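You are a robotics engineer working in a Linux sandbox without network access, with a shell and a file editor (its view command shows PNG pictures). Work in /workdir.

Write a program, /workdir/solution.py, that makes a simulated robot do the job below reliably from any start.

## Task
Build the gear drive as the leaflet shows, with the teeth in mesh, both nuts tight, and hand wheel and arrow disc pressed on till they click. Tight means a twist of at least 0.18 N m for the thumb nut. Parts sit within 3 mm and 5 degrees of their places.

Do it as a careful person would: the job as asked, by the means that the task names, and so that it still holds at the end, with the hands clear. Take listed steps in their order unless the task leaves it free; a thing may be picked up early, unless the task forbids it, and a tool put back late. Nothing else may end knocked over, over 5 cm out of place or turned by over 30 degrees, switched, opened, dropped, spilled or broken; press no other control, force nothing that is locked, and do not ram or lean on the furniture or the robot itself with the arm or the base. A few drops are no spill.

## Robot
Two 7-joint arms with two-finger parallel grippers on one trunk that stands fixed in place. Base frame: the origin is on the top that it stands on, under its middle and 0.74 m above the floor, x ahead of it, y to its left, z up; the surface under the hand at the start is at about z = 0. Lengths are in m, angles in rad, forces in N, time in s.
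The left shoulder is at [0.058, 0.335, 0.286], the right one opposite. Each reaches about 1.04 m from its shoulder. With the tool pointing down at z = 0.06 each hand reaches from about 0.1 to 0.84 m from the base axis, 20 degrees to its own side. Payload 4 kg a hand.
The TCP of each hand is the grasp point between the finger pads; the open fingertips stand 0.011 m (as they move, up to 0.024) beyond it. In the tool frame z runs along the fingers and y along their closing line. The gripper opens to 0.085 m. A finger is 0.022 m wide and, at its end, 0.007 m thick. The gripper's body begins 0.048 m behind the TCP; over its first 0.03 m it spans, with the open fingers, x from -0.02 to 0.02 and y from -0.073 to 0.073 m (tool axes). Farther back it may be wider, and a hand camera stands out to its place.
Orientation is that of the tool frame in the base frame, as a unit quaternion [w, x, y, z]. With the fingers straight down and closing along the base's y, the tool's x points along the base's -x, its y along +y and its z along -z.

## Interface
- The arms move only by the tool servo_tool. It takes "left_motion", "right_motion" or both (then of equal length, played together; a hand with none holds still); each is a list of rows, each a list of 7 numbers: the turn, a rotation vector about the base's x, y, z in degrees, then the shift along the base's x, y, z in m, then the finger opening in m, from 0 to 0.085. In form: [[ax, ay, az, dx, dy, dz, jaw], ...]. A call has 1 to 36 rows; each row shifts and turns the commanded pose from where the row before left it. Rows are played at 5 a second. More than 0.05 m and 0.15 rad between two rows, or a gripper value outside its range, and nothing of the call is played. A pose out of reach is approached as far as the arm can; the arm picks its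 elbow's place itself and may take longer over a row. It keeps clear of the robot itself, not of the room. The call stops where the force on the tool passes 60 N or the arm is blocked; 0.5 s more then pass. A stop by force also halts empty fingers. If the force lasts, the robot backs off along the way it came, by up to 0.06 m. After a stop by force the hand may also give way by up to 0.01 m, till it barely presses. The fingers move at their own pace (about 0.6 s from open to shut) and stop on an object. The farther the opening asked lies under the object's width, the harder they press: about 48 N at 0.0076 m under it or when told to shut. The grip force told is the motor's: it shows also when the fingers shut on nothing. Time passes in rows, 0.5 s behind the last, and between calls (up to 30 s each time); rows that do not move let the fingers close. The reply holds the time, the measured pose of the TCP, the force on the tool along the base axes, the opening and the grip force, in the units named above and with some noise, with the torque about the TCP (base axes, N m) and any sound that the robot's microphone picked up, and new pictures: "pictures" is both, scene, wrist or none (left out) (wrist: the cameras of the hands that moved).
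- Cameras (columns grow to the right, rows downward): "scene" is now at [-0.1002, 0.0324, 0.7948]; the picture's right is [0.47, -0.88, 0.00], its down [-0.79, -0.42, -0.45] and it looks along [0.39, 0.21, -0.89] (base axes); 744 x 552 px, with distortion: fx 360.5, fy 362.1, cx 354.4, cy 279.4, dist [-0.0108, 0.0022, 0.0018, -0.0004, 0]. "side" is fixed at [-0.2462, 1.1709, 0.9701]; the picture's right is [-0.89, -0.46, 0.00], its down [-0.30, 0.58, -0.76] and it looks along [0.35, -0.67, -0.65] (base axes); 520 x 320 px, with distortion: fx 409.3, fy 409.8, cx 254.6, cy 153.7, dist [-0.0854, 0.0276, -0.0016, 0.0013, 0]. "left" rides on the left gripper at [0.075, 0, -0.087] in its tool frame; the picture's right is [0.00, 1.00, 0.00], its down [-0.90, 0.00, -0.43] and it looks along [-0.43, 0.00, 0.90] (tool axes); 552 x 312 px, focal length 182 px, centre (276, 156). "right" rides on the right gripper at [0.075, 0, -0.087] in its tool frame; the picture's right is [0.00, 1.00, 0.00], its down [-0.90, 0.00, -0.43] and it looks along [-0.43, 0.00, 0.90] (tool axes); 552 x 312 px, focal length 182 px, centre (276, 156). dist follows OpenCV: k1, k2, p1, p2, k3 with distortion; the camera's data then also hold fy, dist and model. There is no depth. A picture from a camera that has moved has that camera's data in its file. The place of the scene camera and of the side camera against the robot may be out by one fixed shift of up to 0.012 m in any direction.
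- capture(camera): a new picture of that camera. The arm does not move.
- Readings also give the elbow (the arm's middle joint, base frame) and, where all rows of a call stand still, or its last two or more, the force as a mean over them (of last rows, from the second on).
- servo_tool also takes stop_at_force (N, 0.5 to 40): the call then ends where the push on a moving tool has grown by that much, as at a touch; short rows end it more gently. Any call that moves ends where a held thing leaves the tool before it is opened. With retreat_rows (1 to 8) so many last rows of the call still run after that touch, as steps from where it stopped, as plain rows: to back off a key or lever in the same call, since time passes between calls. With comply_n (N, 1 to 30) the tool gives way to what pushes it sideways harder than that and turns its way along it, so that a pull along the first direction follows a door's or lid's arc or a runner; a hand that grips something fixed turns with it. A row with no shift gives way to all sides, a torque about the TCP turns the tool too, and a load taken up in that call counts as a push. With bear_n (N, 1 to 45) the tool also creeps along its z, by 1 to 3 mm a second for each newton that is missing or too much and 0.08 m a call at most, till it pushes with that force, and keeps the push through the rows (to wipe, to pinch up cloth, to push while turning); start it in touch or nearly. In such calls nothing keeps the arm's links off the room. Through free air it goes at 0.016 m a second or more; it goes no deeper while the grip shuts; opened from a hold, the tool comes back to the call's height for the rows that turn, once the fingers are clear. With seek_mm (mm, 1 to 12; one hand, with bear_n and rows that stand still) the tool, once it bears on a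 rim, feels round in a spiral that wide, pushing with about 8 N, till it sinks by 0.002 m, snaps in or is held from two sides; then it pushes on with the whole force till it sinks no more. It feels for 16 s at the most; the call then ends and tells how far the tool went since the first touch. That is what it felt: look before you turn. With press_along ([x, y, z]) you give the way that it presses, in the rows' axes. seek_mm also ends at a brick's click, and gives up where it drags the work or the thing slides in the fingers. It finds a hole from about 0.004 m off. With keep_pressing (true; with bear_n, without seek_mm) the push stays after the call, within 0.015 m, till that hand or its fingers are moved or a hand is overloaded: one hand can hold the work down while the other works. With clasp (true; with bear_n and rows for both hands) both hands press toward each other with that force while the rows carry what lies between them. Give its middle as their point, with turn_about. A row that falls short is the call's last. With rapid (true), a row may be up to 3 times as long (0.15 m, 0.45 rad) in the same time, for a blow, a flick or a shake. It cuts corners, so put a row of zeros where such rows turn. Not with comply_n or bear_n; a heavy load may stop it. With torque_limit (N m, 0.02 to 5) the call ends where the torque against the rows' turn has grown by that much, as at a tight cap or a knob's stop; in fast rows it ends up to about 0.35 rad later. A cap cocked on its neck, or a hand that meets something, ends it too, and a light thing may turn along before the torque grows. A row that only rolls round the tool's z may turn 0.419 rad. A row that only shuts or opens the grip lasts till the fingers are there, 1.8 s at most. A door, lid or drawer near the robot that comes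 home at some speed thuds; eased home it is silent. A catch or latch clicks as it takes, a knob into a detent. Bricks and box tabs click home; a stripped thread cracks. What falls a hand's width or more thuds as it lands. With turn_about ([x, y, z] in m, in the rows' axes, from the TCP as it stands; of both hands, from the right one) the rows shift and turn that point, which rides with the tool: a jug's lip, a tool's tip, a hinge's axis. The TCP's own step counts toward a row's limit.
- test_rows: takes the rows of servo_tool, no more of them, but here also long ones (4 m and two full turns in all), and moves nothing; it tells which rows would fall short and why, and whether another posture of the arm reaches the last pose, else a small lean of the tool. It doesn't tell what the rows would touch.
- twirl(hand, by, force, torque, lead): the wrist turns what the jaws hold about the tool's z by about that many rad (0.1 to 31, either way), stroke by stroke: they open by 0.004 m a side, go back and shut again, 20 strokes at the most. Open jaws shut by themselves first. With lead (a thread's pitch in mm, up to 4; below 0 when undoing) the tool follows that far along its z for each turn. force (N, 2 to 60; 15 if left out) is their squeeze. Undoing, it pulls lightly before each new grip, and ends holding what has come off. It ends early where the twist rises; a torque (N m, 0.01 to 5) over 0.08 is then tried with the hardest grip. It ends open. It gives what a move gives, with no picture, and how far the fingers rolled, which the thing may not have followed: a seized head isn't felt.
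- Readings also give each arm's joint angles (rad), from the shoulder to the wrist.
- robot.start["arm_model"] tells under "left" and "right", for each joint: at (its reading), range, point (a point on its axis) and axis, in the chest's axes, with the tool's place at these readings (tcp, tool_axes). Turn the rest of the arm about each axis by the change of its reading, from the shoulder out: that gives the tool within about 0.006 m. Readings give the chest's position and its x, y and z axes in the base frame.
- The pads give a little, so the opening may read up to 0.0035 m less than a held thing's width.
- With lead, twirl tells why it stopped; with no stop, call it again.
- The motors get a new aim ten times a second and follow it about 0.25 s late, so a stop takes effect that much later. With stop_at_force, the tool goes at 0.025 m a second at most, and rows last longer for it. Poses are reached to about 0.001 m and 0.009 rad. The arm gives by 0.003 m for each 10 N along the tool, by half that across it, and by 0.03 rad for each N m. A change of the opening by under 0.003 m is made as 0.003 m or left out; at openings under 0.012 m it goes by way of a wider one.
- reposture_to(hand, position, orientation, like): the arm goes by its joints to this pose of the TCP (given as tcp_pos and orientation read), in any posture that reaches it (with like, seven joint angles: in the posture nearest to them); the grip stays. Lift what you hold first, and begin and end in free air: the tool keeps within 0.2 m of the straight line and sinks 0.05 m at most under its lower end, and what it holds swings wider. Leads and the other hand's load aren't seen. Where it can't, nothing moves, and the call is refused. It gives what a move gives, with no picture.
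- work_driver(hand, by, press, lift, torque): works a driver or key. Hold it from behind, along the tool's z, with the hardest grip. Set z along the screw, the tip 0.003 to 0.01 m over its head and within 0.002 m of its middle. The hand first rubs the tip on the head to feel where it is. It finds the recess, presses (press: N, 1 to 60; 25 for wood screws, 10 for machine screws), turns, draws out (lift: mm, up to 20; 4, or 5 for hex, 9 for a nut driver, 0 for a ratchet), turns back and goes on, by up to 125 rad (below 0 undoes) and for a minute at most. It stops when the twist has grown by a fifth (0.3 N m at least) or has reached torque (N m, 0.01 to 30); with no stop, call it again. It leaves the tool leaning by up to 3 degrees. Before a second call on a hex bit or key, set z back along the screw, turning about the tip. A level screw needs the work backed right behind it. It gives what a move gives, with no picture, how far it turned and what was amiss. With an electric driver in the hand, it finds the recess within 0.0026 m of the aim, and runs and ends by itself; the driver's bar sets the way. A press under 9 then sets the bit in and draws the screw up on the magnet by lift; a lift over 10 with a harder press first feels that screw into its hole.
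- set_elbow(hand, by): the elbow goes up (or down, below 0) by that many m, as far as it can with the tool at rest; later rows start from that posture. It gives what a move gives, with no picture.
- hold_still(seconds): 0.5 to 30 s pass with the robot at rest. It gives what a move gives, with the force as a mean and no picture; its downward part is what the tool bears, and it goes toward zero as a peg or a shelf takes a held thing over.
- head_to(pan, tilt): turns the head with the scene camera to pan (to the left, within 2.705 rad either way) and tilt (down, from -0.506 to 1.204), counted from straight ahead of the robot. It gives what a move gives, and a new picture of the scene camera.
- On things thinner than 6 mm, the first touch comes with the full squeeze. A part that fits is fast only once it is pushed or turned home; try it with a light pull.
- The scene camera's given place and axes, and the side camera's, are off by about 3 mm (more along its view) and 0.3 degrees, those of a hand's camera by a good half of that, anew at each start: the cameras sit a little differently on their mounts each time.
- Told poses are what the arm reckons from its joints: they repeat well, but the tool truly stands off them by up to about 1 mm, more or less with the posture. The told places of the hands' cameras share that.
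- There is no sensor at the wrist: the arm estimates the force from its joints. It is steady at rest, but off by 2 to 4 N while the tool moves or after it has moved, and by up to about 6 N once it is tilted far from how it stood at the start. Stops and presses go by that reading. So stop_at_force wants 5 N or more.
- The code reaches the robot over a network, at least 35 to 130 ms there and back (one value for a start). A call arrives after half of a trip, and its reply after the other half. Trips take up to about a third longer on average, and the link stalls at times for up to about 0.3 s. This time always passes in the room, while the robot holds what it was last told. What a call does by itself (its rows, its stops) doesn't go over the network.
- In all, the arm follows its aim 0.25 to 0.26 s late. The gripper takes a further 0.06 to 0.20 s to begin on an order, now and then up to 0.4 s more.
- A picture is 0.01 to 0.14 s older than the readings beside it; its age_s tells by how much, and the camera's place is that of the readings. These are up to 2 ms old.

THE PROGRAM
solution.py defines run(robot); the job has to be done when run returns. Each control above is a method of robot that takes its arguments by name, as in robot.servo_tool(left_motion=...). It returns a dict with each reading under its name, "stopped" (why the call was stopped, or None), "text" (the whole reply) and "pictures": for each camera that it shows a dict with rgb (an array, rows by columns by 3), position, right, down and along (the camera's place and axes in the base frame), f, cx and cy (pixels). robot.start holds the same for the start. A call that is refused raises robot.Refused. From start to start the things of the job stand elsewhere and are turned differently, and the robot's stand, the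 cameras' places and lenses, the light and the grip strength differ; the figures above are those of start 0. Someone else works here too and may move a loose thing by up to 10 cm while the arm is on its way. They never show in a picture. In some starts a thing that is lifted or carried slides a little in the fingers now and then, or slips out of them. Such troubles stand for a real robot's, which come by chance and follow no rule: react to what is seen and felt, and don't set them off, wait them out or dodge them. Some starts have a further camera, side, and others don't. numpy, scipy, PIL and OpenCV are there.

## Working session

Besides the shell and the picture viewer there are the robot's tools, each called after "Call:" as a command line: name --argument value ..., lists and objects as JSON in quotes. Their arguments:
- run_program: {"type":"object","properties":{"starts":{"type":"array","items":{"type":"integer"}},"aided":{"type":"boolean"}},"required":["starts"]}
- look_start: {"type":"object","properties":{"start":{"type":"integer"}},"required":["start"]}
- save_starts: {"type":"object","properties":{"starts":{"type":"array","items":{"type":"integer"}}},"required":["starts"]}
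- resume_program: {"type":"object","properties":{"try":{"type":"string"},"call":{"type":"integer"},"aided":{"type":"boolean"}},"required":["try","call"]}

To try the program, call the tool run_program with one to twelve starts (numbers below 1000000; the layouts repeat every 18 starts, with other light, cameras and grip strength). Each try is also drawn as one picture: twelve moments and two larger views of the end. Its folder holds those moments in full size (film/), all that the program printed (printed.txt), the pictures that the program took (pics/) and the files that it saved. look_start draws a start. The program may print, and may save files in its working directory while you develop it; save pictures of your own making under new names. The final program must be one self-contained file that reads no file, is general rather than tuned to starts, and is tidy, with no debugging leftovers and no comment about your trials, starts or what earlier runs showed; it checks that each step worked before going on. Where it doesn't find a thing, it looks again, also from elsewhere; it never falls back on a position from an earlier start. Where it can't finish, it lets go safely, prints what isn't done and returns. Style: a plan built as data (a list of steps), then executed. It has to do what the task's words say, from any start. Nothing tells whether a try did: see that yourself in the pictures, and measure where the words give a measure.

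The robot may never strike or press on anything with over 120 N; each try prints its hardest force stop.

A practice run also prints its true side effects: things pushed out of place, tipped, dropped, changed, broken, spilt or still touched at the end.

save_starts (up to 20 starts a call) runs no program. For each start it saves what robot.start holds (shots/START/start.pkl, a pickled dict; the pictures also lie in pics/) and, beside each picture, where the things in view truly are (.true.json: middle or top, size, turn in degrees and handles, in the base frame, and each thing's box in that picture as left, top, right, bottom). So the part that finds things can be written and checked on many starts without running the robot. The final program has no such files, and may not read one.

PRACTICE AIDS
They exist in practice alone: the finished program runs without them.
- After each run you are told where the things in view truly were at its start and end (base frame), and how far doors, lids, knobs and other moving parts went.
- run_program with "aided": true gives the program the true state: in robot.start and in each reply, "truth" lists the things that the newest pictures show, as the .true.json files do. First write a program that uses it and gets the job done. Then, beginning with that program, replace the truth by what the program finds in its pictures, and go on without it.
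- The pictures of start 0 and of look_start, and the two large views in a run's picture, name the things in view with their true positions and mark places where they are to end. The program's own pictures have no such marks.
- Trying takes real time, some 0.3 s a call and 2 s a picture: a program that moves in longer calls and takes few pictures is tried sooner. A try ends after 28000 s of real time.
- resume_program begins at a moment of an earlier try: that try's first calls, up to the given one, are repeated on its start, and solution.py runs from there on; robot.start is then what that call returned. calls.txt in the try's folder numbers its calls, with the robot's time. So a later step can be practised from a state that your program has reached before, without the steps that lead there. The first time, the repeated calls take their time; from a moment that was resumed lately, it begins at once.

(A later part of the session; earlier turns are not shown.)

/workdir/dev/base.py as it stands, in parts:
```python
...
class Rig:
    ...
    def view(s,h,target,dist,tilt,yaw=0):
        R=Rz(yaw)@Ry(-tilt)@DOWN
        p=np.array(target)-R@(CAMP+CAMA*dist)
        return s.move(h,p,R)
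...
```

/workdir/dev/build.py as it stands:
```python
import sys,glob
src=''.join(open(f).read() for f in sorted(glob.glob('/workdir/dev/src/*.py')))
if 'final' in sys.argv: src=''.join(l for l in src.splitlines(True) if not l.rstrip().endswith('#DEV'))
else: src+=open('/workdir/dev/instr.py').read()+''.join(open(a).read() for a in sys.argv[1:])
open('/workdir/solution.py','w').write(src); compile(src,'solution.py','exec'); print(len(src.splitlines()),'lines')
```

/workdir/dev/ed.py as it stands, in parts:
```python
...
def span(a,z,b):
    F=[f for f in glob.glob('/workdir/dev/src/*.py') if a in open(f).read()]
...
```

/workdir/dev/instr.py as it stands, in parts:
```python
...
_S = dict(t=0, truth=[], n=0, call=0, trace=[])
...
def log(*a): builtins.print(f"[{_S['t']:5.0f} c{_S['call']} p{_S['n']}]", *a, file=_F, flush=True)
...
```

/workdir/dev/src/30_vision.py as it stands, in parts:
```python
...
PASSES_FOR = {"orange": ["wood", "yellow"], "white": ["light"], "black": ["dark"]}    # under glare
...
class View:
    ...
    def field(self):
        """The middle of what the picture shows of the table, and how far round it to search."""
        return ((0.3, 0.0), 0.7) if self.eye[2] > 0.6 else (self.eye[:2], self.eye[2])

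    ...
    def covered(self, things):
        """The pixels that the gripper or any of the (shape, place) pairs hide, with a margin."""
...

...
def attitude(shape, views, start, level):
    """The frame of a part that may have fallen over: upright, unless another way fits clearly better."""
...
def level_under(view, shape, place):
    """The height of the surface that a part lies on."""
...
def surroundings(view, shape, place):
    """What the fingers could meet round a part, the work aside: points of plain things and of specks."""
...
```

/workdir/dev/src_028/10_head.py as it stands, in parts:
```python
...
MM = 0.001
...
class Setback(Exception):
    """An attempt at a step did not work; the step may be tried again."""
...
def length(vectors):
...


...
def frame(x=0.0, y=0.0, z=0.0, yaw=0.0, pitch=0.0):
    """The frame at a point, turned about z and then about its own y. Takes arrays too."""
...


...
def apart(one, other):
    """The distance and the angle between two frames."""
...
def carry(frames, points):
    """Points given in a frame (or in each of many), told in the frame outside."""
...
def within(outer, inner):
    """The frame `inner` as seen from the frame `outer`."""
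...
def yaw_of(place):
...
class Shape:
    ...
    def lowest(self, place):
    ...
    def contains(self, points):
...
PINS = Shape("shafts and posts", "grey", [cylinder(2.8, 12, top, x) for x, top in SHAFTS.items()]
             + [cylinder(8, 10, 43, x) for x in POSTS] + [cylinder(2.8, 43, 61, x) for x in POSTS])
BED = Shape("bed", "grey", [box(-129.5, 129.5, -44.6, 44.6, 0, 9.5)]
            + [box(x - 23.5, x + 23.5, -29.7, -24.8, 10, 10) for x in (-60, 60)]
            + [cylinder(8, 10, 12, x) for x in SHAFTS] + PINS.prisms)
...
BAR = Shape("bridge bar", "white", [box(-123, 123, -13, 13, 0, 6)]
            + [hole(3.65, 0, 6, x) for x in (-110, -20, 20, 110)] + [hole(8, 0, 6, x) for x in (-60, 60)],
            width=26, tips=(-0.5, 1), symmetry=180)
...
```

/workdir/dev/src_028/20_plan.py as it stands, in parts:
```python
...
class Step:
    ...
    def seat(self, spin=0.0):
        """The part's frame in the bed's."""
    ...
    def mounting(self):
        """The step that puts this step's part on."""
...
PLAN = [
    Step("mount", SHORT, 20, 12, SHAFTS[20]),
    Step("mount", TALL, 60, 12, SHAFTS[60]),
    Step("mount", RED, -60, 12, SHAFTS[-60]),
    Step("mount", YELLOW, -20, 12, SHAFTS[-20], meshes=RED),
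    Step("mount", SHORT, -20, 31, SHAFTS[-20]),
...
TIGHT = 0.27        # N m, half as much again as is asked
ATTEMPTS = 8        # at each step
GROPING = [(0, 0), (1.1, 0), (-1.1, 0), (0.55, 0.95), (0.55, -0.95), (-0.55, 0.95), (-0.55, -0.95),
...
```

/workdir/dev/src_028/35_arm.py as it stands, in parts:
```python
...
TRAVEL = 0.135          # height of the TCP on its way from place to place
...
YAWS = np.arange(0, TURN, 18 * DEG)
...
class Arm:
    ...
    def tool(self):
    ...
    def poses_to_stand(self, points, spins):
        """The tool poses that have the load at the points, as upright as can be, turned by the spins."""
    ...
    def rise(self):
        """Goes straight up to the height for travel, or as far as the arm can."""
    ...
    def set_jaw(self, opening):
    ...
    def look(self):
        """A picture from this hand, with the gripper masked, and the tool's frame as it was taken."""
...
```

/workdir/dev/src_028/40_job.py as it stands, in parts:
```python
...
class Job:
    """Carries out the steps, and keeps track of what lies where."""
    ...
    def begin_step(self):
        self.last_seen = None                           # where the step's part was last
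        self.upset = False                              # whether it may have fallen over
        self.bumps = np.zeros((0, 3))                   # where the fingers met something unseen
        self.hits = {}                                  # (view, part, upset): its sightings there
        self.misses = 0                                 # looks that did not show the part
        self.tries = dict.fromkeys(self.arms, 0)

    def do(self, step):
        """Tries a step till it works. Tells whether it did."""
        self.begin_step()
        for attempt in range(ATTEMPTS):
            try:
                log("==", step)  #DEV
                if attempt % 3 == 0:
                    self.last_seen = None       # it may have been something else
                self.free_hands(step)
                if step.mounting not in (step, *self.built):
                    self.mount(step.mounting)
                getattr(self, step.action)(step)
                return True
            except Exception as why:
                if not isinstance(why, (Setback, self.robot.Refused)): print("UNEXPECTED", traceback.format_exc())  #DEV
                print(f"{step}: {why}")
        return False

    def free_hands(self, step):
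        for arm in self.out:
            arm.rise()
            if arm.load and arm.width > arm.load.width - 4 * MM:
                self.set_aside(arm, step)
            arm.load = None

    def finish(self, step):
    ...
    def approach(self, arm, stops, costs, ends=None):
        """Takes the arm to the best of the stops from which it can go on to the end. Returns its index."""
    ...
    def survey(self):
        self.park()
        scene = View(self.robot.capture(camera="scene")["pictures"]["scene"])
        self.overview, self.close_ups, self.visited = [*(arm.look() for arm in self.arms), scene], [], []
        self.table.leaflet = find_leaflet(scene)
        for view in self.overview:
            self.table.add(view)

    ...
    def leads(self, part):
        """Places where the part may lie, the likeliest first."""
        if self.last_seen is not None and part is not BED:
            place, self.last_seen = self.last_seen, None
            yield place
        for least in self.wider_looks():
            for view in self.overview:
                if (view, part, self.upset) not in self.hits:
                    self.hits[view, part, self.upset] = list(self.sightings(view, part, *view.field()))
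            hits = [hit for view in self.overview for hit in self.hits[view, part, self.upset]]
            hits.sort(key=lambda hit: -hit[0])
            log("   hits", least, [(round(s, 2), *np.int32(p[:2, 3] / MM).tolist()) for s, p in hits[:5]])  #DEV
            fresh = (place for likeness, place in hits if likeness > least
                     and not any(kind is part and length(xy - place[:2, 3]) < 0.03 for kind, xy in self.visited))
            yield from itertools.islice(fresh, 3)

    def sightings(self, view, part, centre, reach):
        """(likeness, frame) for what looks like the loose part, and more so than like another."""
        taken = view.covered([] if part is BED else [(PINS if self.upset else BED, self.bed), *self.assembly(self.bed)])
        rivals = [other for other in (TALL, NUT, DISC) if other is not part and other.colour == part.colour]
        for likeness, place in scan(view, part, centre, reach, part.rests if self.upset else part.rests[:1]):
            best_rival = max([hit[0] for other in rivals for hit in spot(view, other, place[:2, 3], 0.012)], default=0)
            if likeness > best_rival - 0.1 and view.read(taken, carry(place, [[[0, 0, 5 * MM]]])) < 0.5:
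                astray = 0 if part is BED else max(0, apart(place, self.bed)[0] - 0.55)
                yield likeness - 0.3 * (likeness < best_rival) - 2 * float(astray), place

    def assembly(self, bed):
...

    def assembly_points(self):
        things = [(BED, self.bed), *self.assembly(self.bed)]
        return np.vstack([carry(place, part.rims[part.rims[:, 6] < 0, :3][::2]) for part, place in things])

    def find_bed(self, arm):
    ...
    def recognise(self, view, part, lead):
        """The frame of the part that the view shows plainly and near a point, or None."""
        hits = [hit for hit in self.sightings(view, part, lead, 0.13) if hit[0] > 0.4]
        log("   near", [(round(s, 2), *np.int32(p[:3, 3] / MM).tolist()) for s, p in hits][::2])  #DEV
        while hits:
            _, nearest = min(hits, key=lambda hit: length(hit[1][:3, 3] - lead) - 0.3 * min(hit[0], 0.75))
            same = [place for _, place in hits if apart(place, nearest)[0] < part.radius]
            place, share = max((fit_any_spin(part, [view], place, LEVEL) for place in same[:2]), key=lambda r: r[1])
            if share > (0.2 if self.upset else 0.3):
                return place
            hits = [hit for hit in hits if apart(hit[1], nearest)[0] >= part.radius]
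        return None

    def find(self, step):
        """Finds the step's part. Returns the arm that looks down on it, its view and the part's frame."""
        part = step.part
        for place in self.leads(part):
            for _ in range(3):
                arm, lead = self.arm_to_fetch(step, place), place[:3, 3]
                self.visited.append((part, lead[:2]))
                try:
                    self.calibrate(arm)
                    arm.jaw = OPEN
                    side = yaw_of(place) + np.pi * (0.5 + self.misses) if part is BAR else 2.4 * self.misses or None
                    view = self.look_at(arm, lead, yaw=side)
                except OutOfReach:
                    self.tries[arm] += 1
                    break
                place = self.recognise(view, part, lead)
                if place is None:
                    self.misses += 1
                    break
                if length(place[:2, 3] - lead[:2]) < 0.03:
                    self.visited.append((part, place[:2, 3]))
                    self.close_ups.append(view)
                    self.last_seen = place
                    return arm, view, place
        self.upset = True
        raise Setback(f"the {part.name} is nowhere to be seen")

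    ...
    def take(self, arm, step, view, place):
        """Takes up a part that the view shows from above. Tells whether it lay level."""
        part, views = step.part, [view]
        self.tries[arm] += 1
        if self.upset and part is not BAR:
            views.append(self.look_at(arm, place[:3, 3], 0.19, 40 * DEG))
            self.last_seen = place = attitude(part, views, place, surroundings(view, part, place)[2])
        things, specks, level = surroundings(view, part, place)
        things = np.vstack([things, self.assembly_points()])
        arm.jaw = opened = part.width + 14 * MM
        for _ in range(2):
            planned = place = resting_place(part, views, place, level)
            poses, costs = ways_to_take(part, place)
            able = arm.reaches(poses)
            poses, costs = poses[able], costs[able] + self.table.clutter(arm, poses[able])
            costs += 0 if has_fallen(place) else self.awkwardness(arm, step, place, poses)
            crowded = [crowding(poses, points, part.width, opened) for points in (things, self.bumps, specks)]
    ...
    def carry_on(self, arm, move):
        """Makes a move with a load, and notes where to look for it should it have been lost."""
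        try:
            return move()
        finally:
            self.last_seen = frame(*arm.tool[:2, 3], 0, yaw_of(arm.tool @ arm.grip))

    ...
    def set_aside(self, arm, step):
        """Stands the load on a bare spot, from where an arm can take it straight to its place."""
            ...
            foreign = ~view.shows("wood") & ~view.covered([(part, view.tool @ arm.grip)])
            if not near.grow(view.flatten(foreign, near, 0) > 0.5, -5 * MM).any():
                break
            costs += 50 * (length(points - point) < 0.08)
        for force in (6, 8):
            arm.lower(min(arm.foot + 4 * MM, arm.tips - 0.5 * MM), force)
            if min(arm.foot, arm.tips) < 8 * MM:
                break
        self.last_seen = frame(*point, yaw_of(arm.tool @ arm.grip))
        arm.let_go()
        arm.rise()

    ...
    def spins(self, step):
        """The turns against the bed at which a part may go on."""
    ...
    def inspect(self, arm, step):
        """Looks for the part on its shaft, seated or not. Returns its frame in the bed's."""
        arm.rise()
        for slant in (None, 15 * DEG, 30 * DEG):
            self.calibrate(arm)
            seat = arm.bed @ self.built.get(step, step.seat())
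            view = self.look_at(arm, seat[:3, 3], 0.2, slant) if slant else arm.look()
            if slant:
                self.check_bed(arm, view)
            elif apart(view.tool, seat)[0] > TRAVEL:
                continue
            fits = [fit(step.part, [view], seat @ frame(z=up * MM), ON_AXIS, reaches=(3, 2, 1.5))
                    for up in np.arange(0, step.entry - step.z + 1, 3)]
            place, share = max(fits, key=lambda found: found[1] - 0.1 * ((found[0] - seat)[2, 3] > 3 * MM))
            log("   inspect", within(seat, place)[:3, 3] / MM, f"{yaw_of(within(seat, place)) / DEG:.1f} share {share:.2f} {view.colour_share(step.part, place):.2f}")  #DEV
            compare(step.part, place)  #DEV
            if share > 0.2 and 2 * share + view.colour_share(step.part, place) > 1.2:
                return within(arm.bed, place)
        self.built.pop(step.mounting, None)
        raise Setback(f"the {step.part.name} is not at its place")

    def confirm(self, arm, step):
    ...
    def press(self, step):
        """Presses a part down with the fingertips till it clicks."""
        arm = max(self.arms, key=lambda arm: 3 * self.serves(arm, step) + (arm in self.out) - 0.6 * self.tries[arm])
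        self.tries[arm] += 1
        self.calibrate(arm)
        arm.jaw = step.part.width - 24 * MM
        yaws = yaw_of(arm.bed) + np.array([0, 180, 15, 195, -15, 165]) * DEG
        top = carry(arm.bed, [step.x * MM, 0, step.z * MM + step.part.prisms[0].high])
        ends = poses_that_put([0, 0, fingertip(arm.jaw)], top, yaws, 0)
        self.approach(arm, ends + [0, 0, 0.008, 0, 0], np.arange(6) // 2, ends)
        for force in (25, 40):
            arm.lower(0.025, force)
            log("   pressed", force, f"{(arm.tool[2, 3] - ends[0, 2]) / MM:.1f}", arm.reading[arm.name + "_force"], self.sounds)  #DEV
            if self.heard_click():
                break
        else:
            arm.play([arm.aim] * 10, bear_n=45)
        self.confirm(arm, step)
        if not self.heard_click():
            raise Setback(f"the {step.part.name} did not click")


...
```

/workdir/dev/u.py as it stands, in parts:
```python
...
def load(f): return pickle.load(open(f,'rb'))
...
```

```bash
cd /workdir && python - <<'EOF'
import sys; sys.path.insert(0,'dev'); from ed import *
sub('ATTEMPTS = 8 ','ATTEMPTS = 12')
sub('''        self.last_seen = None                           # where the step's part was last
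        self.upset = False                              # whether it may have fallen over
''','''        self.hints = []                                 # where to look first for the step's part
        self.upset = False                              # whether it may have fallen over
        self.lost = False                               # whether it may have dropped onto the work
''')
sub('''                if attempt % 3 == 0:
                    self.last_seen = None       # it may have been something else
                self.free_hands(step)
''','''                self.free_hands(step)
                if attempt % 4 == 0:
                    self.hints = []                     # they may have led to something else
                elif self.lost:
                    self.hints.insert(0, self.bed)      # where it would be in the way
''')
sub('''        for arm in self.out:
            arm.rise()
            if arm.load and arm.width > arm.load.width - 4 * MM:
                self.set_aside(arm, step)
            arm.load = None
''','''        """Sets down what is still held, and takes note of what has slipped out."""
        for arm in self.out:
            arm.rise()
            if arm.load and arm.width > arm.load.width - 4 * MM:
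                self.set_aside(arm, step)
            elif arm.load:
                arm.load, self.lost, place = None, True, within(self.bed, arm.tool @ arm.grip)
                if length((place - step.seat())[:2, 3]) < 6 * MM:       # it may have fallen into place
                    self.built[step.mounting] = step.mounting.seat(yaw_of(place))
''')
sub('''        if self.last_seen is not None and part is not BED:
            place, self.last_seen = self.last_seen, None
            yield place
''','''        while self.hints and part is not BED:
            yield self.hints.pop(0)
''')
span('''        taken = view.covered([] if part is BED''','''        rivals = ''','''        work = [] if part is BED else self.work()
        alike = [thing for thing in work if thing[0].colour in (part.colour, *PASSES_FOR.get(part.colour, []))]
        view.colours["work"] = view.covered(work) & ~view.covered([])
        taken = view.covered([(PINS, self.bed), *alike] if self.lost and work else work)
''')
sub('''    def assembly_points(self):
        things = [(BED, self.bed), *self.assembly(self.bed)]
        return np.vstack([carry(place, part.rims[part.rims[:, 6] < 0, :3][::2]) for part, place in things])
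''','''    def work(self):
        return [(BED, self.bed), *self.assembly(self.bed)]

    def assembly_points(self):
        return np.vstack([carry(place, part.rims[part.rims[:, 6] < 0, :3][::2]) for part, place in self.work()])

    def onto_work(self, view, part, place):
        """A sighting that shows in front of the work, moved toward the camera till it rests on it."""
        ray = view.eye - carry(place, [0, 0, part.height / 2])
        places = frame(*np.outer(ray / ray[2], np.arange(0.065, 0, -0.5 * MM))) @ place
        under = carry(places, part.rims[::3, :3])
        under[..., 2] = part.lowest(places)[:, None] - MM
        borne = np.any([shape.contains(carry(np.linalg.inv(at), under)) for shape, at in self.work()], 0)
        return next(iter(places[borne.mean(1) > 0.45]), place)
''')
sub('''            same = [place for _, place in hits if apart(place, nearest)[0] < part.radius]
''','''            same = [self.onto_work(view, part, place) for _, place in hits if apart(place, nearest)[0] < part.radius]
''')
sub('''                    self.last_seen = place
                    return''','''                    self.hints = [place]
                    return''')
sub('''        self.upset = True
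        raise Setback(f"the {part.name} is nowhere''','''        self.upset = self.lost = True
        raise Setback(f"the {part.name} is nowhere''')
sub('''        part, views = step.part, [view]
        self.tries[arm] += 1''','''        part, views, level = step.part, [view], level_under(view, step.part, place)
        self.tries[arm] += 1''')
sub('''            self.last_seen = place = attitude(part, views, place, surroundings(view, part, place)[2])
        things, specks, level = surroundings(view, part, place)
''','''            place = attitude(part, views, place, level)
            self.hints = [place]
        things, specks = surroundings(view, part, place)
''')
sub('self.last_seen = frame(*arm.tool[:2, 3], 0, yaw_of(arm.tool @ arm.grip))','self.hints = [frame(*arm.tool[:2, 3], 0, yaw_of(arm.tool @ arm.grip))]')
sub('self.last_seen = frame(*point, yaw_of(arm.tool @ arm.grip))','self.hints = [frame(*point, yaw_of(arm.tool @ arm.grip))]')
sub('''        self.built.pop(step.mounting, None)
''','''        self.built.pop(step.mounting, None)
        self.upset = self.lost = True
''')
sub('for force in (25, 40):','for force in (25, 32, 40):')
EOF
grep -n "last_seen" dev/src/*
cat > dev/drop.py <<'EOF'

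# ---- DEV: lets parts fall over the bed, for practice
_slide = Job.slide_on
_D = {}
def _drop(job, arm, step):
    rng = _D['rng']
    if step in _D['steps']:
        _D['steps'].remove(step)
        part = step.part
        if rng.random() < 0.15:
            stops = arm.poses_to_stand(carry(arm.bed, np.array([step.x, 0, step.entry + rng.uniform(10, 35)]) * MM), yaw_of(arm.bed) + job.spins(step))
        else:
            yaws = yaw_of(arm.bed) + rng.uniform(-0.5, 0.5) + np.array([0, np.pi]) if part is BAR else YAWS
            stops = arm.poses_to_stand(carry(arm.bed, [step.x * MM * 0.8 + rng.uniform(-0.06, 0.06), rng.uniform(-0.05, 0.05), 0.1]), yaws)
            stops[:, 2] = TRAVEL
        job.approach(arm, stops, 0 * stops[:, 0])
        log('#### DROP', part.name, within(arm.bed, arm.tool @ arm.grip)[:3, 3] / MM)
        arm.set_jaw(part.width + 6 * MM); arm.set_jaw(part.width - 10 * MM)
        arm.look()
        for t in _S['truth']:
            if part.name in t['name']: log('#### lies', carry(np.linalg.inv(arm.bed), t['centre']) / MM, 'tilt', t['tilt'], t['foot_top_z'])
        raise Setback('practice drop')
    return _slide(job, arm, step)
Job.slide_on = _drop
_run0 = _run
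def _run(robot):
    _D['rng'] = rng = np.random.default_rng(int(abs(robot.start['pictures']['scene']['f']) * 1000))
    M = [s for s in PLAN if s.action == 'mount']
    _D['steps'] = [M[i] for i in rng.permutation(len(M))[:5]]
    _run0(robot)
EOF
python dev/build.py dev/drop.py
```

```text
1745 lines
```

```bash
cd /workdir && python - <<'EOF'
import sys; sys.path.insert(0,'dev'); from ed import *
sub('view.covered(work) & ~view.covered([])','view.covered(work)')
span('''            for view in self.overview:
                if (view, part, self.upset) not in self.hits:''','''            log("   hits"''','''            keys = {view: (view, part, self.upset, self.lost) for view in self.overview}
            for view, key in keys.items():
                if key not in self.hits:
                    self.hits[key] = list(self.sightings(view, part, *view.field()))
            hits = sorted((hit for key in keys.values() for hit in self.hits[key]), key=lambda hit: -hit[0])
''')
sub('# (view, part, upset): its sightings there','# its sightings in each view')
EOF
python dev/build.py dev/drop.py
```

```text
1745 lines
```

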